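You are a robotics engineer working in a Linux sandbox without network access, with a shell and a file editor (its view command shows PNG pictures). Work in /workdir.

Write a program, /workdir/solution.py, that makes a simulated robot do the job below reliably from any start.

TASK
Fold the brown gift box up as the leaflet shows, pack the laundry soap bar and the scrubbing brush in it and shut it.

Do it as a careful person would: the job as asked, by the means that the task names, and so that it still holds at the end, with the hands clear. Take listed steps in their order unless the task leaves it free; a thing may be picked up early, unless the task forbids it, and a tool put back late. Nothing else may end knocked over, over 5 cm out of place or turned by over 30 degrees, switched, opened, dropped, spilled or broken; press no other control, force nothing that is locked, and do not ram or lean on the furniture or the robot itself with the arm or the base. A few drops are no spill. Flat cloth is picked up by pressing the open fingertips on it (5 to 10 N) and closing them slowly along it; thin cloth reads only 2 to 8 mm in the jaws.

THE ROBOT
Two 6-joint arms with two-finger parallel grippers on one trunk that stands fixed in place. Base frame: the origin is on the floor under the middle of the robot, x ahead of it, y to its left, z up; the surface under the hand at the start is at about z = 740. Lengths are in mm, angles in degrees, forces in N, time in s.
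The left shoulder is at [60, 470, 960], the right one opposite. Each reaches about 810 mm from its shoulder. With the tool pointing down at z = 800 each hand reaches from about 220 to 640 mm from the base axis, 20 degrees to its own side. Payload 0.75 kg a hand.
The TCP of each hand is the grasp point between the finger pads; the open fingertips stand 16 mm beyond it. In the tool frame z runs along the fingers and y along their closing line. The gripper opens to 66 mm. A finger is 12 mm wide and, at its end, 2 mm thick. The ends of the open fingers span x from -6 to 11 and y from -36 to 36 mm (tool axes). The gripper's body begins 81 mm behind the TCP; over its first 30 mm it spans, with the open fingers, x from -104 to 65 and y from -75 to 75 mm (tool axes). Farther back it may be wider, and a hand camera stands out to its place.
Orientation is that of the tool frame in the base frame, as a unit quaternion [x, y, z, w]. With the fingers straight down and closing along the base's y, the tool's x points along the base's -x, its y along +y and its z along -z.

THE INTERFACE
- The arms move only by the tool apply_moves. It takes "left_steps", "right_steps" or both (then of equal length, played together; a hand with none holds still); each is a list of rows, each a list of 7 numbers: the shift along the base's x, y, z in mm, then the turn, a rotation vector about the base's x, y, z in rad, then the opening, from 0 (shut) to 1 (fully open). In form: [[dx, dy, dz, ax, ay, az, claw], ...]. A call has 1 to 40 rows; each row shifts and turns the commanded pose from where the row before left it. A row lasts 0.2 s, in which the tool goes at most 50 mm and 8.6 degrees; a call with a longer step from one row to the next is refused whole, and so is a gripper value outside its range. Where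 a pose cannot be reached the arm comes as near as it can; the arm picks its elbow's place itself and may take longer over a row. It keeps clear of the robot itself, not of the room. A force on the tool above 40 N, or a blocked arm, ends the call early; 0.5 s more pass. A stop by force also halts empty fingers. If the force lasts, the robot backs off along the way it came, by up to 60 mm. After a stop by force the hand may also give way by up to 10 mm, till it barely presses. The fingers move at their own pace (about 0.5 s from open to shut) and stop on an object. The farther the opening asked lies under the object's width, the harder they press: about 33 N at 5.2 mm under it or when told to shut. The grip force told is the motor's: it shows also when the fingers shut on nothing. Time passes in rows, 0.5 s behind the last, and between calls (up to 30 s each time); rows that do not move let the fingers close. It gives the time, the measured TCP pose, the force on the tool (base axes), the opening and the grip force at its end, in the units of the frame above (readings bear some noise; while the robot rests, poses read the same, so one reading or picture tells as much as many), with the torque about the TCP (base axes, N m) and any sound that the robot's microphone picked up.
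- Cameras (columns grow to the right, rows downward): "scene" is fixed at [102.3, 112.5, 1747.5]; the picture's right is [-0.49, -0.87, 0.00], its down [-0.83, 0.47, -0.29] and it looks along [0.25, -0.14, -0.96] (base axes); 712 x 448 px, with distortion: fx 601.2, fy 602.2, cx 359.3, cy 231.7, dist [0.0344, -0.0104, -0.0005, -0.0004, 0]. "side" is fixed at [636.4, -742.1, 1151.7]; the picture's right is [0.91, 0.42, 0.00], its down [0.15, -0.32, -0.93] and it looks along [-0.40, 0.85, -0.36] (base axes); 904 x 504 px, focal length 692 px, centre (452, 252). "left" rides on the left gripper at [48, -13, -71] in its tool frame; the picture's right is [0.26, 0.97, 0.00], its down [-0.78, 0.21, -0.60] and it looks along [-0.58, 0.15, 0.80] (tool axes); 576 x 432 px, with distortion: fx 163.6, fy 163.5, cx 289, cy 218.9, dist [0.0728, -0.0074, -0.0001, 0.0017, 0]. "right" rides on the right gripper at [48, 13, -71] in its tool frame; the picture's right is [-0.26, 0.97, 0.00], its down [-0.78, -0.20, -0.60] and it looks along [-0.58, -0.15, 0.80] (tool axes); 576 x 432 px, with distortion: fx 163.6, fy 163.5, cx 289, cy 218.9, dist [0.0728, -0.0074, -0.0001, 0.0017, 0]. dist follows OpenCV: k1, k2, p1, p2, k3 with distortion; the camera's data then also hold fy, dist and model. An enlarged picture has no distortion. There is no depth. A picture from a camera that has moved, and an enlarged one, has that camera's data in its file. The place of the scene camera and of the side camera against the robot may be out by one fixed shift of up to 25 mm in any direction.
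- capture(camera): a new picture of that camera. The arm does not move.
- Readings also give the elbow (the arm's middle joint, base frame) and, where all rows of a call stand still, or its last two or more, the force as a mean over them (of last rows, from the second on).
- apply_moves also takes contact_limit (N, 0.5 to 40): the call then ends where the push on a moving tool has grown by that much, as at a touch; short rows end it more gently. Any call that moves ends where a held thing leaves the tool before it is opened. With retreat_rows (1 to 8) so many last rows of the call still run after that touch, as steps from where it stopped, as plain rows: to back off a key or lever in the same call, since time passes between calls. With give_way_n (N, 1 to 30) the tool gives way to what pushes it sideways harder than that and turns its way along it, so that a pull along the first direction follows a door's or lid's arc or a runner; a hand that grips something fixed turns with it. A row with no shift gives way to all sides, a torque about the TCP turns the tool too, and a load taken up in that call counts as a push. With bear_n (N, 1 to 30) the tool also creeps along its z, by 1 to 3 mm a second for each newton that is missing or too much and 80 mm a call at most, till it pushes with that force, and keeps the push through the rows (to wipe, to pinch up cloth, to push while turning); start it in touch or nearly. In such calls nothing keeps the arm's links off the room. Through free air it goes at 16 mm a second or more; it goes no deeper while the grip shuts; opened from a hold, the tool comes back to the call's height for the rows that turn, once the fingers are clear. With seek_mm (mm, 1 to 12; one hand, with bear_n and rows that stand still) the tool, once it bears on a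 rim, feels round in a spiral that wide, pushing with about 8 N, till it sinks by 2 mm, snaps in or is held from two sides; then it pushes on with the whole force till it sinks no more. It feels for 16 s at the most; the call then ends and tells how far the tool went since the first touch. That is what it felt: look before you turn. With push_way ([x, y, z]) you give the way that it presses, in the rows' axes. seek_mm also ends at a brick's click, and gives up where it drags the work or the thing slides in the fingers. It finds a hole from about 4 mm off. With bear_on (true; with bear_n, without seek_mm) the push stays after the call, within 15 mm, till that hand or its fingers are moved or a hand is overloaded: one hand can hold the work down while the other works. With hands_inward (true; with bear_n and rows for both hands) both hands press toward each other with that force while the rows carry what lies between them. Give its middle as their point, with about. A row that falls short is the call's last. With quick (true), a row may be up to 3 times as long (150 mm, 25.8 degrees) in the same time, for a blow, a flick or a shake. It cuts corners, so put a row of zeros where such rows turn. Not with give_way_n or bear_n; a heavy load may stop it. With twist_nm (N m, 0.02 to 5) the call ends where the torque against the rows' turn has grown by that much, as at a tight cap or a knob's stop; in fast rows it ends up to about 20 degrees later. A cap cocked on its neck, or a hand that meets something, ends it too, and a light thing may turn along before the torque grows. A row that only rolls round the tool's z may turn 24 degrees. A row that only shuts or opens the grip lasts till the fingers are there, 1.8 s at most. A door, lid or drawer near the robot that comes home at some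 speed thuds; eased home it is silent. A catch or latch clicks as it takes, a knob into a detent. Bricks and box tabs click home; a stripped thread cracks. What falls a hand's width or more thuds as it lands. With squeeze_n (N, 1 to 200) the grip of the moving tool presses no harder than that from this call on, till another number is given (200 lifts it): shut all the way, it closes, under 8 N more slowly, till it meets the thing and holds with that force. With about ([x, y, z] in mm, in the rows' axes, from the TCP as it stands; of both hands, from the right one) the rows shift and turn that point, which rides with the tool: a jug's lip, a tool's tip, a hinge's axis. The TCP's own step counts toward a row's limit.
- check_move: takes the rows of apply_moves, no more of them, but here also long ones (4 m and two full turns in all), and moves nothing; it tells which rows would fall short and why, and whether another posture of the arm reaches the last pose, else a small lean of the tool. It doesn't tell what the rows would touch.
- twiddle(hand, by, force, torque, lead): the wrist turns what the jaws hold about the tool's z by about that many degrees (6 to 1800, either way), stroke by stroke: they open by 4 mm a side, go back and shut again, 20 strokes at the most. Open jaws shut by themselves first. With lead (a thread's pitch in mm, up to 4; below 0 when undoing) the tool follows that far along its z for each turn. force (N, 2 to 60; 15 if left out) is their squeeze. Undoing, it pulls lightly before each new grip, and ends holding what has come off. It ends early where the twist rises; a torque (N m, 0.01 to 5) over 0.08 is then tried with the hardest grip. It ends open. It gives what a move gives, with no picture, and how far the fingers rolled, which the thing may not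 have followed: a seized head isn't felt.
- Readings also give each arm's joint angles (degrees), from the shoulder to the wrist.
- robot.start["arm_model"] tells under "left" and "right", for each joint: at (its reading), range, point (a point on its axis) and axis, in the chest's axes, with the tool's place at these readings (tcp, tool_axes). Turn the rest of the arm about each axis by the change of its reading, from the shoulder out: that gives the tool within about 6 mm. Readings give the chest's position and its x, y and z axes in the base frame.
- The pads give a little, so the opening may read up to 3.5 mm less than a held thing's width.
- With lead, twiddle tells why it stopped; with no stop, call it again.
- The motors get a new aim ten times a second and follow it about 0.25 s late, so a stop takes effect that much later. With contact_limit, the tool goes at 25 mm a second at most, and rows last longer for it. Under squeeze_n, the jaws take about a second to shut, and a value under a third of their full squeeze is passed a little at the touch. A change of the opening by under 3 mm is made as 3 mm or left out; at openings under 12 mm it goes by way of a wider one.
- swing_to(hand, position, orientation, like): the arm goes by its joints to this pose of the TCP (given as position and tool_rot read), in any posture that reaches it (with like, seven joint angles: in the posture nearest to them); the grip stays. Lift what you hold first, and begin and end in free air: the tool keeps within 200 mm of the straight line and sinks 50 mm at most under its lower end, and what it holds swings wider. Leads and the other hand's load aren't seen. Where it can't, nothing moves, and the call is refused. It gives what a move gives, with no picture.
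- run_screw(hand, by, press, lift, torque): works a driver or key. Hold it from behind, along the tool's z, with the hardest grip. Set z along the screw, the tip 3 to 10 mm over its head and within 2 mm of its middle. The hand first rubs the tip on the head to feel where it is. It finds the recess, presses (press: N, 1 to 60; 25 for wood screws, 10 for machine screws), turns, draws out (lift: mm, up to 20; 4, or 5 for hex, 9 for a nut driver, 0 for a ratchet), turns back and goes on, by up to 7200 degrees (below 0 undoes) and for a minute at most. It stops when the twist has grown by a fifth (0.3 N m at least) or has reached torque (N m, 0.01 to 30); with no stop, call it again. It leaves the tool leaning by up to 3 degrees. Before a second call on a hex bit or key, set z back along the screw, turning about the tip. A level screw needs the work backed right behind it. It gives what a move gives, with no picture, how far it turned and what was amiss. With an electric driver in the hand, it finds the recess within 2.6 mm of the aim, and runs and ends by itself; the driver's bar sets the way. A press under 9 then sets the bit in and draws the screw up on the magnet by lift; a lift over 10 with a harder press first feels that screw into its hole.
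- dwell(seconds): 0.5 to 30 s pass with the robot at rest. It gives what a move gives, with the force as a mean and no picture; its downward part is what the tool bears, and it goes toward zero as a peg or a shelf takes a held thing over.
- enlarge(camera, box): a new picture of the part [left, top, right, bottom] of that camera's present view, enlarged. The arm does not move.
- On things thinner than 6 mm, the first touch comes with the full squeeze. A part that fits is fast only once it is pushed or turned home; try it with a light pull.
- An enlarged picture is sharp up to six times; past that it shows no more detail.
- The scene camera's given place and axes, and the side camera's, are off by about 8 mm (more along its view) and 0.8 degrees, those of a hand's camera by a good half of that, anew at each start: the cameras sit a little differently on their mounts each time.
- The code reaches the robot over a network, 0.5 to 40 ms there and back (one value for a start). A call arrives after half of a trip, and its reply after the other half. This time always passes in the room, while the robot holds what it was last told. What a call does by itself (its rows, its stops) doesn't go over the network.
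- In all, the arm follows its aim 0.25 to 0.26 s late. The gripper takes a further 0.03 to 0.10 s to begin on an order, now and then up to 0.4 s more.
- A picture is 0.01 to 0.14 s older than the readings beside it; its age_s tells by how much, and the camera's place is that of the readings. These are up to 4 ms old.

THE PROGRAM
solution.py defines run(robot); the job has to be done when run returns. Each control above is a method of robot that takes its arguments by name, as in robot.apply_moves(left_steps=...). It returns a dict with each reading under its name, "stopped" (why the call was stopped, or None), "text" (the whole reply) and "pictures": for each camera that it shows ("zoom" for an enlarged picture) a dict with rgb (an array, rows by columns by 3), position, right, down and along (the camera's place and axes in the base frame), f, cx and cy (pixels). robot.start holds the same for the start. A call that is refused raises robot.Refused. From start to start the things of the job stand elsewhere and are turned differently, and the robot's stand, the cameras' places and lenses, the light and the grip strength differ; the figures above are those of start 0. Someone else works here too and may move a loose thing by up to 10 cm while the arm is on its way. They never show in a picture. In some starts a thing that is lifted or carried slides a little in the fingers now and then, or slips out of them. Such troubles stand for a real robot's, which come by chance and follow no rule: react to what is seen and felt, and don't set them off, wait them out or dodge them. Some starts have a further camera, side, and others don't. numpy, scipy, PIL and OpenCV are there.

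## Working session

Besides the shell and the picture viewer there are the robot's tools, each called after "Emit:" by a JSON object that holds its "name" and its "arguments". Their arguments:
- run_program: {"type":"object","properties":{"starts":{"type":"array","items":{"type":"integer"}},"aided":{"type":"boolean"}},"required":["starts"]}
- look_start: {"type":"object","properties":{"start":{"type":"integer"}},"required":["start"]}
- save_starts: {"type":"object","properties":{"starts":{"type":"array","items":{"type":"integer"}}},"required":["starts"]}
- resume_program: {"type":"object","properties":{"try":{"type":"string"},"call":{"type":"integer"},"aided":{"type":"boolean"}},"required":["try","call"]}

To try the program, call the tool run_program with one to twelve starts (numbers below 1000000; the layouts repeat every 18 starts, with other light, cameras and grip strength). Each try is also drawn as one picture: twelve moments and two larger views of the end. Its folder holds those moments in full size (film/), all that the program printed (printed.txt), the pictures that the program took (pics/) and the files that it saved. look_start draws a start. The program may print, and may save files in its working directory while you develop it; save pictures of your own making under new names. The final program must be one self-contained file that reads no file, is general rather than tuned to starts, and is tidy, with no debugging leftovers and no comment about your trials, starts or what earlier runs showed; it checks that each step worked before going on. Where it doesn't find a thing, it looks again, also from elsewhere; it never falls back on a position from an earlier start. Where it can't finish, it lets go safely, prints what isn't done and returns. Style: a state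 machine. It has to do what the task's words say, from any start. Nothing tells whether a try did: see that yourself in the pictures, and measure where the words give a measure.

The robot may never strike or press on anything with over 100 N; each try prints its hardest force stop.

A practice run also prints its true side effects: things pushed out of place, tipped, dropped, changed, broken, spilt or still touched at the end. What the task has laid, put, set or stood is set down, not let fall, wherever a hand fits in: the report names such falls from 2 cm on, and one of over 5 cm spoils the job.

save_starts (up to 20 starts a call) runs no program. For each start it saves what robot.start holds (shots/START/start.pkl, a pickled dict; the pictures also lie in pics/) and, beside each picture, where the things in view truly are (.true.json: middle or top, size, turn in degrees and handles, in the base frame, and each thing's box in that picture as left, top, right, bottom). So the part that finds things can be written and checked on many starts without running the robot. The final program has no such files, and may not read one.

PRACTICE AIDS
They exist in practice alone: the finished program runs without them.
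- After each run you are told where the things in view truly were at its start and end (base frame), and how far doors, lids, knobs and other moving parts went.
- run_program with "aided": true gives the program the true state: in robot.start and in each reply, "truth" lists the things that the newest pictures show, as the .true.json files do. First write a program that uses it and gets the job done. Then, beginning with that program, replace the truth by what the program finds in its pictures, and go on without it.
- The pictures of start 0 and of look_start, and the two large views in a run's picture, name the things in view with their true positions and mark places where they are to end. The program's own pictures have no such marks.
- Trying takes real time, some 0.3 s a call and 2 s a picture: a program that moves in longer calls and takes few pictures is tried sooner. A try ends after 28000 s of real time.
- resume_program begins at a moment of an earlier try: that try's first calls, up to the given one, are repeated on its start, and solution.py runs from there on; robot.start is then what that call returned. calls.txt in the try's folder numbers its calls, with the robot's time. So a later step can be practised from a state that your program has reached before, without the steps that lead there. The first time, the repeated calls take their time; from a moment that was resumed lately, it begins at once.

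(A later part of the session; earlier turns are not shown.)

```bash
cd /workdir; ls; wc -l src/*.py; cat dev/final.sh; cat dev/build.sh
```

```text
__pycache__
dev
pics
runs
shots
solution.py
src
src_bak_053
src_bak_056
src_bak_057
src_bak_066
src_bak_067
src_bak_068
src_bak_069
src_bak_070e2
src_bak_071
src_bak_073
start0
   269 src/m1_model.py
   249 src/m2_rig.py
   231 src/m3_plan.py
   490 src/m4_vision.py
   755 src/m5_skills.py
   357 src/m6_slide.py
   348 src/m7_job.py
   100 src/m8_states.py
  2799 total
#!/bin/bash
# the program without the dev notes
cd /workdir; cat src/m*.py | grep -v '^ *\(job\|self\)\.note(' | grep -v '^ *if note: note(' | sed 's/, note=job\.note//; s/, note=None//' > solution.py
python3 -c "import solution" && ! grep -n 'note[(=]' solution.py | grep -v note_trouble
#!/bin/bash
# dev/build.sh [dev files...]  -> solution.py
cd /workdir
cat src/m*.py "$@" > solution.py
python3 -c "import ast;ast.parse(open('solution.py').read())"
```

```bash
cd /workdir; cat src/m7_job.py
```

```text
# ---------------------------------------------------------------- what is still to be folded

def across_from(side):
    return grid(-PANELS[side].out[0] * np.array([20, 45, 70]), (-100, -50, 0, 50, 100))


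def ears_of(side):
    return [ear for ear in EARS if PANELS[ear].parent == side]


def short_of(angles, name, goal, kind):
    """Whether a crease needs a step of this kind. The goal is eased once the step has been repeated."""
    return angles[name] < goal - 2.5 * max(0, angles.get((kind, name), 0) - 1)


def side_steps(angles):
    steps = []
    for name in SIDES:
        if angles[name] < 5:
            steps.append(Nick(name, angles, (-40, 0, 40)))
        elif short_of(angles, name, 86, Fold) and max(angles[ear] for ear in ears_of(name)) < 30:
            steps.append(Fold(name, angles, (-50, 0, 50), across_from(name)))
    return steps


def ear_steps(angles):
    steps = []
    for side in SIDES:
        ears = [TuckEar(ear, angles) for ear in ears_of(side) if short_of(angles, ear, 80, TuckEar)]
        steps += ears or [StandSide(side, angles, across_from(side))] * short_of(angles, side, 83, StandSide)
    return steps


def front_steps(angles):
    if sum(angles[name] for name in ROLL) > 250 and not angles.get("seated"):
        return [SeatTabs(angles)]
    if angles["tabs"]:
        return []
    if angles["front wall"] > 30:
        leaning = [side for side in SIDES if short_of(angles, side, 83, StandSide)]
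        return [StandSide(side, angles, across_from(side)) for side in leaning] or [RollOver(angles)]
    if edge_of("inner wall", angles)[2] > 6:
        return [RaiseFront(angles)]
    return [Nick("inner wall", angles, (-15, 0, 15))]


def lid_edge_steps(angles):
    steps, angles = [], {**angles, "back wall": 0.0, "lid": 0.0}
    for name in (*WINGS, "lid flap"):
        out = PANELS[name].out
        offsets = np.array([210.0, 222.0, 235.0]) * out[0] if name in WINGS else (-40, 0, 40)
        if angles[name] < 5:
            steps.append(Nick(name, angles, offsets))
        elif name in WINGS and short_of(angles, name, 88, Fold):
            spots = grid(-out[0] * np.array([0, 25, 50, 72]), (185, 215, 245))
            steps.append(Fold(name, angles, offsets, spots, top=175.0, press=22.0))
        elif short_of(angles, name, 42, Fold):
            steps.append(Fold(name, angles, offsets, grid((-60, -30, 0, 30, 60), (192, 207, 222)), top=104.0, press=0.0))
    return steps


def back_steps(angles):
    slope = angles["back wall"] + angles["lid"]
    return [RaiseBack(angles)] if short_of({**angles, "back wall": slope}, "back wall", 17, RaiseBack) else []


def pack_steps(angles):
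    return [Pack(name, angles) for name in SIZES if not angles[name]]


def lid_steps(angles):
    if angles["back wall"] + angles["lid"] > 170:
        return []
    return [RaiseBack(angles, [wing]) for wing in WINGS if angles.get(f"{wing} splayed")] or back_steps(angles) or [ShutLid(angles)]


STAGES = [side_steps, ear_steps, front_steps, lid_edge_steps, back_steps, pack_steps, lid_steps]


def steps_ahead(stage, angles):
    """The steps that will be needed in this stage and the next ones, each with its weight in choosing a place."""
    ahead, stages = [], STAGES[STAGES.index(stage):]
    for weight, wanted in zip((1.0, 0.3, 0.3) if stage is back_steps else (1.0, 0.3), stages):
        while steps := wanted(angles):
            ahead += [(step, weight) for step in steps]
            for step in steps:
                angles = {**angles, **step.result}
    return ahead


def lookout(hand, target, distance):
    """A pose in which the hand's camera has a point on the table well in view, from the side of its own shoulder.

    The hand leans as much as it can without the wrist coming straight.
    """
    heading = (target - SHOULDER[hand]) * (1, 1, 0)
    most = np.degrees(np.arcsin(np.clip((np.linalg.norm(heading) - 215) / (distance + WRIST_TO_TCP), 0.1, 0.72)))
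    for lean in np.arange(most, 0, -1.5):
        ahead = unit(heading) * sind(lean) - Z * cosd(lean)
        tcp = target - ahead * distance
        tcp -= unit(heading) * max(0, np.linalg.norm((tcp - ahead * WRIST_TO_TCP - SHOULDER[hand])[:2]) - 500)
        pose = Pose(tcp, tool_axes(ahead, np.cross(Z, heading)), 0.0)
        if posture(hand, pose)[4] > 21:
            break
    return pose


def alike(one, other, shift, degrees):
    """Whether two places of a loose thing differ by less than this. Its ends are not told apart."""
    return np.linalg.norm(one.origin - other.origin) < shift and abs(one.rot[:, 0] @ other.rot[:, 0]) > cosd(degrees)


class Job:
    def __init__(self, robot):
        self.rig, self.sight = Rig(robot), Sight()
        self.world = self.scene = self.load = None
        self.doubtful, self.failed_looks = [], 0
        self.done = {"tabs": 0, **dict.fromkeys(SIZES, 0)}

    def view(self, source, picture=None, hidden=()):
        """A picture with the robot left out of it, and so are what it carries and the loose things named."""
        rig = self.rig
        view = View(source, picture or rig.picture(source), rig.reading(source) if source in HANDS else None)
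        view.camera = self.sight.camera(view)
        balls = [arm_balls(hand, *vars(rig.pose(hand)).values()) for hand in HANDS]
        things = {name: self.world.things[name] for name in hidden}
        if self.load:
            things[self.load.name] = self.load.frame(rig)
        blocks = [(frame, block(name).min(0) - 6, block(name).max(0) + 6) for name, frame in things.items()]
        view.mask(np.vstack(balls), np.tile(ARM_RADII, 2), [(Frame(np.eye(3), np.zeros(3)), *map(np.array, PLATFORM)), *blocks])
        return view

    def close_up(self):
        """An enlarged view of the box from the scene camera."""
        size = np.array(self.scene.maps.shape[1::-1])
        pixels = self.scene.project(self.world.box(np.vstack(slabs(self.world.angles))))
        half = max(np.ptp(pixels, axis=0) / size * 0.5 + 0.07)
        if half > 0.42:
            return self.view("scene")
        middle = np.clip((pixels.min(0) + pixels.max(0)) / 2, half * size, (1 - half) * size)
        return self.view("scene", self.rig.enlarged("scene", [*(middle - half * size), *(middle + half * size)]))

    def adopt(self):
        """Takes over what the sight has made of the last views."""
        self.done["tabs"] = int("click" in self.rig.heard)
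        for name in ROLL if self.done["tabs"] else ():
            self.sight.assume_angle(name, 90.0, 0.5)
        self.world = replace(self.world, box=self.sight.box, angles={**self.sight.angles, **self.done})
        for hand in HANDS:
            self.rig.recalibrate(self.sight.calibration(hand))

    def grounds(self, views):
        """The views laid onto the table, less the box and, where they are known, the leaflet and the floor."""
        world, grounds = self.world, [Ground(view) for view in views]
        for ground in grounds:
            ground.leave_out([world.box(corners) for corners in slabs(world.angles)])
            if world.edge:
                ground.leave_out([world.leaflet(LEAFLET)], 16)
                ground.known &= (ground.cells - world.edge.origin[:2]) @ world.edge.rot[:2, 0] > 0
        return grounds

    def see_room(self, views):
        """Finds the table's edge and the leaflet."""
        world, near = self.world, self.world.box.flat()
        world.edge = None
        grounds = self.grounds(views)
        world.edge, world.ends = find_table(grounds)
        world.leaflet = find_leaflet(grounds, world.edge, near)[1]

    def unpacked(self):
        return [name for name in SIZES if not self.done[name]]

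    def missing(self):
        return [name for name in self.unpacked() if name not in self.world.things]

    def see_things(self, views, names):
        """Looks for these loose things."""
        grounds, things = self.grounds(views) if names else [], self.world.things
        for ground in grounds:
            steep = np.linalg.norm(ground.cells - ground.eye[:2], axis=-1) < 1.8 * (ground.eye[2] - TABLE_Z)
            ground.known &= steep & (ground.cells[..., 0] > PLATFORM[1][0] + 15)
        for name in sorted(self.unpacked(), key=lambda name: name in names):
            fit, frame = find_thing(name, grounds, self.world.box.flat(), 700) if name in names else (0, None)
            if fit > 0.36:
                things[name] = frame
            for ground in grounds if name in things else ():
                ground.leave_out([things[name](block(name))], 4)

    def first_look(self):
        views = [self.view(source, self.rig.robot.start["pictures"][source]) for source in ("scene", *HANDS)]
        for view in views[1:]:
            self.sight.see_fingers(view)
        self.sight.search_box(views, np.array([400.0, 0.0, 0.0]), 450, 180)
        self.sight.refine(views, rounds=9)
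        self.scene, self.world = views[0], World(self.sight.box, None, None, {}, self.sight.angles)
        self.adopt()
        self.see_room(views)
        self.see_things(views, SIZES)

    def look_round(self, target, distance):
        """Draws both hands back to where their cameras see a point. After a failure they look from elsewhere."""
        aside = 70 * turn(Z, 130 * self.failed_looks)[:, 0] * bool(self.failed_looks)
        travel(self.rig, self.world, {hand: lookout(hand, target + aside, distance + 50 * (self.failed_looks % 2)) for hand in HANDS})
        return [*map(self.view, HANDS)]

    def survey(self, wide=False):
        """Looks at the box with the hands' cameras and the scene camera, and returns the views."""
        world, wide = self.world, wide or self.failed_looks > 0
        doubtful = [name for name in self.doubtful if not (name in ROLL and self.done["tabs"])]
        corners = [corners for name, corners in zip(PANELS, slabs(world.angles)) if name in doubtful or not doubtful]
        views = self.look_round(world.box(np.vstack(corners).mean(0) * (0.7, 0.7, 0)), 420 if wide else 300)
        views.insert(0, self.view("scene") if wide else self.close_up())
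        self.failed_looks += 1
        self.sight.track(views, doubtful)
        self.doubtful, self.failed_looks = [], 0
        self.adopt()
        self.see_things(views, self.missing())
        return views

    def look_for_missing(self):
        """Looks over one part of the table after another until no loose thing is missing."""
        for target in ((420, -280), (420, 280), (600, -100), (300, 0)):
            if self.missing():
                self.see_things([*self.look_round(np.array([*target, TABLE_Z]), 400), self.view("scene")], self.missing())

    def glance(self, hand, slid=1.0):
        """Makes sure from close by that the box is where it was, and learns how the hand stands to it."""
        sight, views = self.sight, [self.view(hand, hidden=self.world.things)]
        sight.loosen(slid)
        if not any(sight.try_refine(views, doubt=doubt) for doubt in (2.5, 6.5)):
            if not sight.try_refine([self.close_up(), self.view(OTHER[hand])], least=0.5):
                raise Trouble("the box is not where it was")
            any(sight.try_refine(views, doubt=doubt, least=least) for doubt, least in ((14, 0.5), (2.5, 0.2)))
        self.adopt()
        return self.world.box

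    def expect(self, angles, doubt=6.0):
        for name, angle in angles.items():
            if name in CREASES:
                self.sight.assume_angle(name, angle, doubt)
            else:
                self.done[name] = angle
        self.adopt()

    def expect_box(self, place, doubt):
        self.sight.assume(Sight.PART["box"], place, (doubt / 2, doubt / 2, doubt / 5))

    def spot(self, name, hand):
        """Looks at a loose thing from above it, and makes sure that it is still where it was."""
        things, grounds = self.world.things, self.grounds([self.view(hand)])
        before = things.pop(name)
        grounds[0].leave_out([frame(block(other)) for other, frame in things.items()], 4)
        fit, frame = find_thing(name, grounds, before.flat(), 130)
        if fit < 0.3:
            raise Trouble(f"the {name} is no longer there")
        things[name] = frame if frame.rot[:, 0] @ before.rot[:, 0] > 0 else frame @ Frame(turn(Z, 180), np.zeros(3))
        if not alike(frame, before, 20, 15):
            raise Trouble(f"the {name} has been moved")

    def make_sure_of(self, name, hand):
        """A last look before the fingers come down round a loose thing."""
        ground, = self.grounds([self.view(hand)])
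        core = self.world.things[name](block(name) * (0.75, 0.75, 1))
        cells = ground.known & (ground.cover([core], ground.SHAPE, ground.CORNER) > 0)
        self.note(f"sure {likeness_of(name, ground)[cells].sum() / (cells.sum() + 1):.2f} of {cells.sum()}")
        if likeness_of(name, ground)[cells].sum() < 0.15 * cells.sum():
            del self.world.things[name]
            raise Trouble(f"the {name} has been moved")

    def parked(self, hand):
        return Pose(*arm_forward(hand, PARKED[hand])[:2], 0.0)

    def carry_out(self, step, plan):
        goals = step.approach(plan, self.world)
        travel(self.rig, self.world, {OTHER[plan.hand]: self.parked(OTHER[plan.hand]), **goals})
        self.rig.settle(*goals, within=3, tries=1)
        step.look(self, plan)
        self.doubtful = [name for name in step.result if name in CREASES]
        self.world.failed += tuple(goals.items())
        step.perform(self, plan)
        self.expect({**step.result, (type(step), step.name): self.done.get((type(step), step.name), 0) + 1})
        self.survey()
        if step.worked(self.world.angles):
            self.world.failed = ()

    def withdraw(self):
        """Takes the load off the hands, and draws them back and up from whatever they touch. One that pins the box goes last."""
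        rig = self.rig
        if self.load and self.load.is_held(rig):
            self.load.put_back(self)
        self.load = None
        for hand in sorted(HANDS, key=lambda hand: -rig.effort(hand)[2]):
            here = rig.pose(hand)
            if here.tcp[2] < TABLE_Z + 170:
                loose = here.opened(min(JAW, here.width + 14))
                back = loose.shifted(Z * 12 - here.rot[:, 2] * 30)
                rig.go(hand, loose, squeeze_n=200)
                rig.go(hand, back, back.shifted(Z * 70), step=15)

    def move_box(self, goal):
        for _ in range(3):
            if move := plan_move(self.world, goal):
                self.carry_out(*move)
            off = self.world.box.flat() - goal
            if not move or np.hypot(*off[:2]) < 14 and abs(wrap(off[2])) < 5:
                return

    def clear_away(self, within):
        """Takes away one of the loose things that lie this near to the work. False if there is none that can be."""
        near = [name for name, frame in self.world.things.items() if from_work(frame.origin) < within]
        for name in sorted(near, key=lambda name: not within_grasp(name, self.world)):
            if not within_grasp(name, self.world) and (move := plan_fetch(name, self.world)):
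                self.carry_out(*move)
            if move := plan_park(name, self.world):
                self.carry_out(*move)
                return True
        return False

    def make_way(self, stage, steps):
        """Moves the box to where one of the steps can be done, or else a loose thing that is in the way."""
        later = steps_ahead(stage, self.world.angles)
        place = choose_place(self.world, steps, later, EASY)
        if place is None and stage is not pack_steps and self.clear_away(360):
            return
        if place is None and (place := choose_place(self.world, steps, later, BEARABLE - 0.2)) is None:
            raise Trouble("no place on the table suits the next step")
        self.move_box(place)

    def advance(self, stage):
        """Does one step of a stage, or something that makes one possible. True once the stage is complete."""
        steps = stage(self.world.angles)
        plans = [(plan, step) for step in steps if (plan := best_plan(step, self.world)) and plan.cost < BEARABLE]
        loose = [step.name for step in steps if isinstance(step, Pack)]
        if plans:
            plan, step = min(plans, key=lambda pair: pair[0].cost)
            self.carry_out(step, plan)
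        elif loose and self.missing():
            raise Trouble(f"the {self.missing()[0]} is not to be seen")
        elif loose and not any(within_grasp(name, self.world) for name in loose):
            if not (move := plan_fetch(loose[0], self.world)):
                del self.world.things[loose[0]]
                raise Trouble(f"the {loose[0]} is out of reach")
            self.carry_out(*move)
        elif steps:
            self.make_way(stage, steps)
        return not steps
```

```bash
cd /workdir; cat src/m8_states.py
```

```text
# ---------------------------------------------------------------- the state machine

class State(enum.Enum):
    LOOK = "find the box, the soap bar and the brush"
    CLEAR = "make room for the work"
    SIDES = "raise the sides"
    EARS = "turn the ears in"
    FRONT = "roll the front wall over the ears and lock its tabs"
    LID_EDGES = "fold the lid's wings and flap"
    BACK = "raise the back wall"
    PACK = "pack the soap bar and the brush"
    SHUT = "shut the lid"
    CHECK = "see that the lid stays shut"
    DONE = "end"
    RECOVER = "draw the hands back and look again"
    GIVE_UP = "let go and tell what is not done"


AGENDA = list(State)[:list(State).index(State.DONE) + 1]
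STAGE_OF = dict(zip(AGENDA[2:], STAGES))


class Machine:
    """Goes through the agenda. Each turn does one step and looks at its outcome; a trouble leads by way of RECOVER."""
    MOST_TURNS = 30
    MOST_TROUBLES = 10

    def __init__(self, job):
        self.job, self.state, self.task = job, State.LOOK, State.LOOK
        self.turns, self.troubles = collections.Counter(), collections.Counter()
        self.last_trouble = None

    def onward(self):
        return AGENDA[AGENDA.index(self.state) + 1]

    def look(self):
        if not self.job.world:
            self.job.first_look()
        views = self.job.survey(wide=True)
        self.job.see_room(views)
        self.job.see_things(views, SIZES)
        self.job.look_for_missing()
        return self.onward()

    def clear(self):
        return self.state if self.troubles[self.state] < 4 and self.job.clear_away(250) else self.onward()

    def work(self):
        return self.onward() if self.job.advance(STAGE_OF[self.state]) else self.state

    def check(self):
        self.job.rig.wait(5)
        self.job.survey()
        return State.SHUT if lid_steps(self.job.world.angles) else self.onward()

    def recover(self):
        self.job.withdraw()
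        self.job.survey()
        self.job.look_for_missing()
        return self.task

    def turn(self):
        """Handles the present state, and returns the next."""
        handlers = {State.LOOK: self.look, State.CLEAR: self.clear, State.CHECK: self.check, State.RECOVER: self.recover}
        if self.state is not State.RECOVER:
            self.task = self.state
        self.turns[self.task] += 1
        if self.turns[self.task] > self.MOST_TURNS or self.troubles[self.task] > self.MOST_TROUBLES:
            return State.GIVE_UP
        try:
            return handlers.get(self.state, self.work)()
        except (Trouble, ValueError, LookupError) as trouble:
            self.note_trouble(trouble)
            return State.RECOVER if self.job.world else State.LOOK

    def note_trouble(self, trouble):
        self.troubles[self.task] += 1
        self.last_trouble = trouble

    def give_up(self):
        try:
            self.job.withdraw()
        except Trouble as trouble:
            print(f"The hands could not be drawn back: {trouble}")
        left = "; ".join(state.value for state in AGENDA[AGENDA.index(self.task):-1])
        print(f"Not done: {left}. Last trouble: {self.last_trouble or 'the steps had no effect'}")

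    def run(self):
        while self.state not in (State.DONE, State.GIVE_UP):
            self.state = self.turn()
        if self.state is State.GIVE_UP:
            self.give_up()
        else:
            print("The box is folded, packed and shut.")


def run(robot):
    Machine(Job(robot)).run()
```

```bash
cd /workdir; cat src/m6_slide.py
```

```text
# ---------------------------------------------------------------- moving the box and the things

class Carry(Step):
    """Moves the box over the table by one of its standing walls."""
    name = "box"
    touched = [*SIDES, *ROLL]
    OPENING = 36.0
    LIFT = 6.0

    def __init__(self, world, places):
        angles, ways = world.angles, []
        self.places = places
        motions = [world.box.inverse() @ on_table(place) for place in places[3::3]]
        walls = [side for side in SIDES if angles[side] > 65] + ["front wall"] * bool(angles["tabs"])
        for wall, offset, finger, lean, sideways in itertools.product(walls, (-38, 0, 38), (1, -1), (-10, 0, 10), SIDEWAYS):
            hinge = hinge_of(wall)
            point = hinge.point(angles[wall], 36, offset) + Y * 3.4 * (wall == "front wall")
            hold = tip_at(point, hinge.facing(finger, lean, sideways), self.OPENING)
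            keys = [hold, *(hold.seen_from(motion) for motion in motions)]
            cost = (sideways / 30) ** 2 + (lean / 12) ** 2 + abs(offset) / 150
            ways.append(Way(cost, [keys[0].shifted(Z * 65), *keys, keys[-1].shifted(Z * 65)]))
        self.work = Choice(ways, [(1, angles)], self.touched)

    def perform(self, job, plan):
        rig, hand, hold = job.rig, plan.hand, plan.way.keys[1]
        rig.go(hand, hold.seen_from(job.world.box), step=25)
        rig.settle(hand, within=2, tries=1)
        rig.go(hand, *[rig.aim[hand].opened(0)] * 4)
        path = [hold.seen_from(on_table(place)).opened(0).shifted(Z * self.LIFT) for place in self.places]
        job.expect_box(self.places[-1], doubt=25)
        rig.go(hand, *path, step=14, angle=4)
        rig.go(hand, path[-1].shifted(-Z * (self.LIFT - 2)))
        job.note("carried")
        here = rig.aim[hand].opened(self.OPENING)
        rig.go(hand, here, here, here.shifted(Z * 65), step=22)


class Drag(Step):
    """Slides the flat blank straight over the table, under one pressing fingertip."""
    name = "box"
    PRESS = 14.0

    def __init__(self, world, spots, shift):
        self.shift, along = shift, shift @ world.box.rot
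        ways = [Way(way.cost, [*way.keys, *(key.shifted(along) for key in way.keys[::-1])], way.style)
                for way in anchor_ways(spots, (0, 15, 28, 38, 45))]
        self.work = Choice(ways, [(1, world.angles)])

    def surcharge(self, hand, way, world):
        """The finger needs the table under it."""
        ends = world.edge.inverse()(world.box(way.style) + np.outer((0, 1), self.shift))
        return 0.0 if ends[:, 0].min() > 30 else np.inf

    def take_hold(self, job, plan):
        job.rig.press_on(plan.hand, plan.way.keys[1].seen_from(job.world.box), -self.PRESS * Z)
        job.expect_box(job.world.box.flat() + self.shift, doubt=15)

    def perform(self, job, plan):
        rig, hand, extra = job.rig, plan.hand, -self.PRESS * Z
        self.take_hold(job, plan)
        start, drag = rig.pose(hand).opened(0), unit(self.shift) * self.PRESS / 2
        for share in np.linspace(0, 1, int(np.linalg.norm(self.shift) / 22) + 2)[1:]:
            pose = start.shifted(self.shift * share)
            rig.go(hand, rig.sprung(hand, pose, extra + drag), step=8)
            level = pose.shifted(Z * (rig.pose(hand).tcp - pose.tcp)[2])
            sideways = capped((extra + 0.4 * rig.lag_force(hand, level)) * (1, 1, 0), 6)
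            extra = sideways + Z * (extra[2] - 0.5 * (self.PRESS + rig.effort(hand)[2]))
            job.note("drag")
        rig.lift_off(hand, HOVER - 20)


class Fetch(Drag):
    """Slides a loose thing in the same way."""

    def __init__(self, name, world, shift):
        self.name, self.touched, self.lay_at = name, [name], world.things[name]
        super().__init__(world, [world.box.inverse()(self.lay_at((x, 0, SIZES[name][2]))) for x in (0, -18, 18)], shift)

    def approach(self, plan, world):
        """Shut fingers would hide the thing from the camera."""
        return {plan.hand: plan.way.keys[0].seen_from(world.box).shifted(Z * 12).opened(JAW)}

    def look(self, job, plan):
        job.spot(self.name, plan.hand)
        job.rig.go(plan.hand, job.rig.aim[plan.hand].opened(0))

    def take_hold(self, job, plan):
        thing = job.world.things[self.name]
        job.rig.press_on(plan.hand, plan.way.keys[1].seen_from(job.world.box).shifted(thing.origin - self.lay_at.origin), -self.PRESS * Z)
        job.world.things[self.name] = Frame(thing.rot, thing.origin + self.shift)


def line_of_places(start, goal, count):
    return start + np.outer(np.linspace(0, 1, count), [*(goal - start)[:2], wrap(goal[2] - start[2])])


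def plan_move(world, goal):
    """A step that takes the box to the goal, or as far toward it as one hand can, with its plan; or None."""
    here, standing = world.box.flat(), max(world.angles[side] for side in SIDES) > 65
    for share in (1, 0.7, 0.45, 0.25):
        places = line_of_places(here, line_of_places(here, goal, 21)[int(20 * share)], 13)
        if standing:
            step = Carry(world, places)
        else:
            spots = lying(grid((-50, 0, 50), (-105, -40, 0, 40, 105, 205)), world.angles)
            step = Drag(world, spots, (places[-1] - here) * (1, 1, 0))
        plan = best_plan(step, world, TRIFLING)
        if plan and plan.cost < BEARABLE + 2:
            return step, plan
    return None


def rim_points(angles):
    """Points along the edges of all panels, in the box frame."""
    points = []
    for name, frame in panel_frames(angles).items():
        corners = np.pad(PANELS[name].outline, ((0, 0), (0, 1)))
        for a, b in zip(corners, np.roll(corners, 1, 0)):
            points.extend(frame(np.linspace(a, b, int(np.linalg.norm(b - a) / 40) + 1, endpoint=False)))
    return np.array(points)


def room_at(world, rim, places):
    """How much room the box has round it at each of these places, and before it would tip off the table."""
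    c, s = cosd(places[:, 2:]), sind(places[:, 2:])
    points = np.vstack([rim, rim.mean(0)])
    points = np.stack([places[:, :1] + c * points[:, 0] - s * points[:, 1], places[:, 1:2] + s * points[:, 0] + c * points[:, 1],
                       TABLE_Z + points[:, 2] + 0 * c], -1)
    middles = np.stack([points[:, -1], np.pad(places[:, :2], ((0, 0), (0, 1)))], 1)
    return np.minimum(world.distance(points, berth=0).min(1), world.edge.inverse()(middles)[..., 0].min(1) - 45)


def choose_place(world, now, later, most):
    """A place for the box where one of the steps `now` and as many as may be of `later` can be done; or None."""
    here, rim = world.box.flat(), rim_points(world.angles)
    least = min(12.0, room_at(world, rim, here[None])[0] - 1)
    turnable = max(world.angles[side] for side in SIDES) > 65

    def distance(places):
        return np.hypot(*(places - here).T[:2]) / 200 + abs(wrap(places[..., 2] - here[2])) / 60

    def burden(place, bound):
        there = replace(world, box=on_table(place))
        total = distance(place) + turnable * max(0, 140 - world.edge.inverse()(there.box.origin)[0]) / 40
        if total > bound or room_at(world, rim, line_of_places(here, place, 16)).min() < least:
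            return np.inf
        if not any(plan_cost(step, there) < most for step in now):
            return np.inf
        for step, weight in later:
            total += weight * (plan_cost(step, there) - TRIFLING)
            if total > bound:
                return np.inf
        for miss in ((9, 9, 2), (9, -9, -2), (-9, 9, -2), (-9, -9, 2)):
            total += 1.5 * all(plan_cost(step, replace(world, box=on_table(place + miss))) >= BEARABLE for step in now)
        return total if total < bound and plan_move(world, place) else np.inf

    def best_of(places, best, bound):
        places = places[room_at(world, rim, places) > 20]
        for place in places[np.argsort(distance(places))]:
            if (total := burden(place, bound)) < bound:
                best, bound = place, total
        return best, bound

    if turnable:
        coarse = itertools.product(range(300, 620, 45), range(-300, 301, 60), range(0, 360, 18))
    else:
        coarse = itertools.product(range(260, 640, 20), range(-320, 321, 30), here[2:])
    nudges = np.array(list(itertools.product((-22, 0, 22), (-30, 0, 30), (-9, 0, 9) if turnable else (0,))), float)
    best, bound = best_of(np.vstack([list(coarse), here + 2 * nudges]), None, np.inf)
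    return None if best is None else best_of(best + nudges, best, bound)[0]


SLOTS = {"soap bar": np.array([33.0, 5.0, BOARD]), "brush": np.array([-33.0, 5.0, BOARD])}


@functools.cache
def grasps():
    """Ways to take a thing across its width, in its own frame. Two in a row differ by half a turn."""
    ways = []
    for along, across, half in itertools.product(range(-42, 43, 7), (-12, -6, 0, 6, 12), (0, 180)):
        hold = tip_at(Z * 13, turn(Z, half) @ turn(X, across) @ turn(Y, along) @ tool_axes(-Z, Y), JAW)
        viewpoint = hold.shifted(Z * 95 - hold.rot[:, 2] * (65, 0, 0))
        ways.append(Way((along / 35) ** 2 + (across / 12) ** 2, [hold.shifted(Z * 95), hold, viewpoint], len(ways) // 2))
    return Choice(ways, [])


def grasp_costs(name, hand, world, mind_box=True):
    """For each kind of grasp of a loose thing that this arm can reach, its cost and its way."""
    numbers, costs, balls = grasps().within_reach(hand, replace(world, box=world.things[name]), [name])
    if mind_box:
        costs = np.where((box_distance(world.box.inverse()(balls), world.angles) - ARM_RADII).min((1, 2)) > 3, costs, np.inf)
    return {grasps().ways[numbers[i]].style: (costs[i], grasps().ways[numbers[i]]) for i in np.argsort(-costs)}


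def within_grasp(name, world):
    """Whether an arm could pick a loose thing up where it lies, if the box were out of the way."""
    return any(cost < 2.2 for hand in HANDS for cost, _ in grasp_costs(name, hand, world, mind_box=False).values())


def rim_of(name):
    """Points round the foot of a loose thing."""
    return np.array(list(itertools.product(np.linspace(-0.5, 0.5, 5), (-0.5, 0.5), [0.05]))) * SIZES[name]


def room_beside(name, world, points):
    """How far points of a loose thing are from the box and all else on the table."""
    return min(world.distance(points, [name], berth=0).min(), box_distance(world.box.inverse()(points), world.angles).min())


def plan_fetch(name, world):
    """A step that drags a loose thing to where an arm can pick it up, with its plan; or None."""
    thing = world.things[name]
    for length, heading in itertools.product((60, 90, 120, 160, 200), range(0, 360, 20)):
        shift = turn(Z, heading) @ X * length
        swept = thing(rim_of(name)) + np.linspace(0.15, 1, 7)[:, None, None] * shift
        roomy = room_beside(name, world, swept) > 10 and room_beside(name, world, swept[-1]) > 28
        moved = replace(world, things={**world.things, name: Frame(thing.rot, thing.origin + shift)})
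        if roomy and world.edge.inverse()(swept)[..., 0].min() > 15 and within_grasp(name, moved):
            step = Fetch(name, world, shift)
            if plan := best_plan(step, world, TRIFLING):
                return step, plan
    return None


@dataclass
class Load:
    """A thing between the fingers, with the pose in which it was taken and where it lay then."""
    name: str
    hand: str
    taken_at: Pose
    lay_at: Frame

    def frame(self, rig):
        now = rig.pose(self.hand)
        return Frame(now.rot, now.tcp) @ Frame(self.taken_at.rot, self.taken_at.tcp).inverse() @ self.lay_at

    def is_held(self, rig):
        """By its width, or by its thickness if it has fallen on its side."""
        return SIZES[self.name][2] - 6 < rig.pose(self.hand).width < SIZES[self.name][1] + 7

    def check(self, rig):
        if not self.is_held(rig):
            raise Trouble(f"the {self.name} is not between the fingers")

    def set_down(self, job, pose):
        """Lowers the thing until it is borne, and opens the fingers just clear of it."""
        rig = job.rig
        rig.touch(self.hand, pose.opened(0))
        self.check(rig)
        here = rig.pose(self.hand)
        if here.tcp[2] - pose.tcp[2] > 9:
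            raise Trouble(f"the {self.name} has come down on something")
        here = here.opened(here.width + 8)
        rig.go(self.hand, here, here, squeeze_n=200)
        job.load = None

    def put_back(self, job):
        rig = job.rig
        here = rig.pose(self.hand).opened(0)
        rig.go(self.hand, here.shifted(Z * max(0, self.taken_at.tcp[2] + 95 - here.tcp[2])), step=20)
        travel(rig, job.world, {self.hand: self.taken_at.shifted(Z * 95).opened(0)}, laden=self.hand)
        self.set_down(job, self.taken_at)
        job.world.things[self.name] = self.lay_at


class Transfer(Step):
    """Picks a loose thing up across its width, and sets it down at a place given in the box frame."""
    SQUEEZE = 14.0

    def __init__(self, name, angles, place, known=None):
        self.name, self.touched, self.place = name, [name], place
        ways = [Way(0.0, [key.seen_from(place).opened(SIZES[name][1] + 6) for key in way.keys[:2]], way.style) for way in grasps().ways]
        self.work = Choice(ways, [(1, angles)])
        self.known = {} if known is None else known

    def grasp(self, hand, way, world):
        key = hand, *world.box.flat()
            self.known[key] = grasp_costs(self.name, hand, world) if self.name in world.things else {}
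        return self.known[key].get(way.style, (np.inf, None))

    def surcharge(self, hand, way, world):
        return self.grasp(hand, way, world)[0]

    def approach(self, plan, world):
        self.pick = self.grasp(plan.hand, plan.way, world)[1]
        return {plan.hand: self.pick.keys[2].seen_from(world.things[self.name])}

    def look(self, job, plan):
        job.spot(self.name, plan.hand)

    def pick_up(self, job, hand):
        rig = job.rig
        above, hold, _ = (key.seen_from(job.world.things[self.name]) for key in self.pick.keys)
        rig.go(hand, hold.shifted(Z * 60), hold.shifted(Z * 36), step=25)
        rig.settle(hand, within=2, tries=1)
        job.make_sure_of(self.name, hand)
        rig.go(hand, hold, step=12)
        if rig.pose(hand).tcp[2] - hold.tcp[2] > 11:
            raise Trouble(f"a finger has landed on the {self.name}")
        rig.settle(hand, within=4, tries=1)
        rig.go(hand, rig.aim[hand].opened(0), squeeze_n=self.SQUEEZE)
        job.note(f"gripped {rig.pose(hand).width:.1f}")
        job.load = Load(self.name, hand, rig.pose(hand), job.world.things.pop(self.name))
        job.load.check(rig)
        rig.go(hand, above.opened(0), step=20)
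        job.load.check(rig)

    def put_down(self, job, plan):
        job.load.set_down(job, plan.way.keys[1].seen_from(job.world.box))
        job.world.things[self.name] = job.world.box @ self.place

    def perform(self, job, plan):
        rig, hand = job.rig, plan.hand
        self.pick_up(job, hand)
        travel(rig, job.world, {hand: plan.way.keys[0].seen_from(job.world.box).opened(0)}, laden=hand)
        job.load.check(rig)
        self.put_down(job, plan)
        rig.go(hand, rig.aim[hand].shifted(Z * 95), step=22)


class Pack(Transfer):
    """Sets a loose thing down in its half of the box."""

    def __init__(self, name, angles):
        super().__init__(name, angles, Frame(turn(Z, 90), SLOTS[name]))
        self.result = {name: 1}

    def put_down(self, job, plan):
        job.load.set_down(job, plan.way.keys[1].seen_from(job.glance(plan.hand)))
        job.expect(self.result)


def from_work(points):
    """How far points lie from the middle of the place that both arms reach well."""
    return np.linalg.norm(points[..., :2] - (440, 20), axis=-1)


def plan_park(name, world):
    """A step that sets a loose thing down well away from the work, with its plan; or None."""
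    thing, known = world.things[name], {}
    spots = np.array(list(itertools.product(range(240, 740, 16), range(-560, 561, 16), [TABLE_Z])))
    depth, along, _ = world.edge.inverse()(spots).T
    inboard = np.min([depth, along - world.ends[0], world.ends[1] - along], 0)
    spots = spots[(inboard > 46) & (from_work(spots) > from_work(thing.origin) + 40)]
    order = np.argsort(0.1 * np.linalg.norm(spots - thing.origin, axis=1) - np.minimum(from_work(spots), 400))
    hands = [hand for hand in HANDS if any(cost < EASY for cost, _ in grasp_costs(name, hand, world).values())]
    for spot, hand, aslant in itertools.product(spots[order], hands, (0, 180, 30, 210, -30, 150)):
        way = (spot - SHOULDER[hand])[:2]
        place = on_table([*spot[:2], np.degrees(np.arctan2(*way[::-1])) + aslant])
        if 260 < np.hypot(*way) < 665 and room_beside(name, world, place(rim_of(name))) > 22:
            step = Transfer(name, world.angles, world.box.inverse() @ place, known)
            if (plan := best_plan(step, world, TRIFLING)) and plan.cost < EASY - 0.5:
                return step, plan
    return None
```

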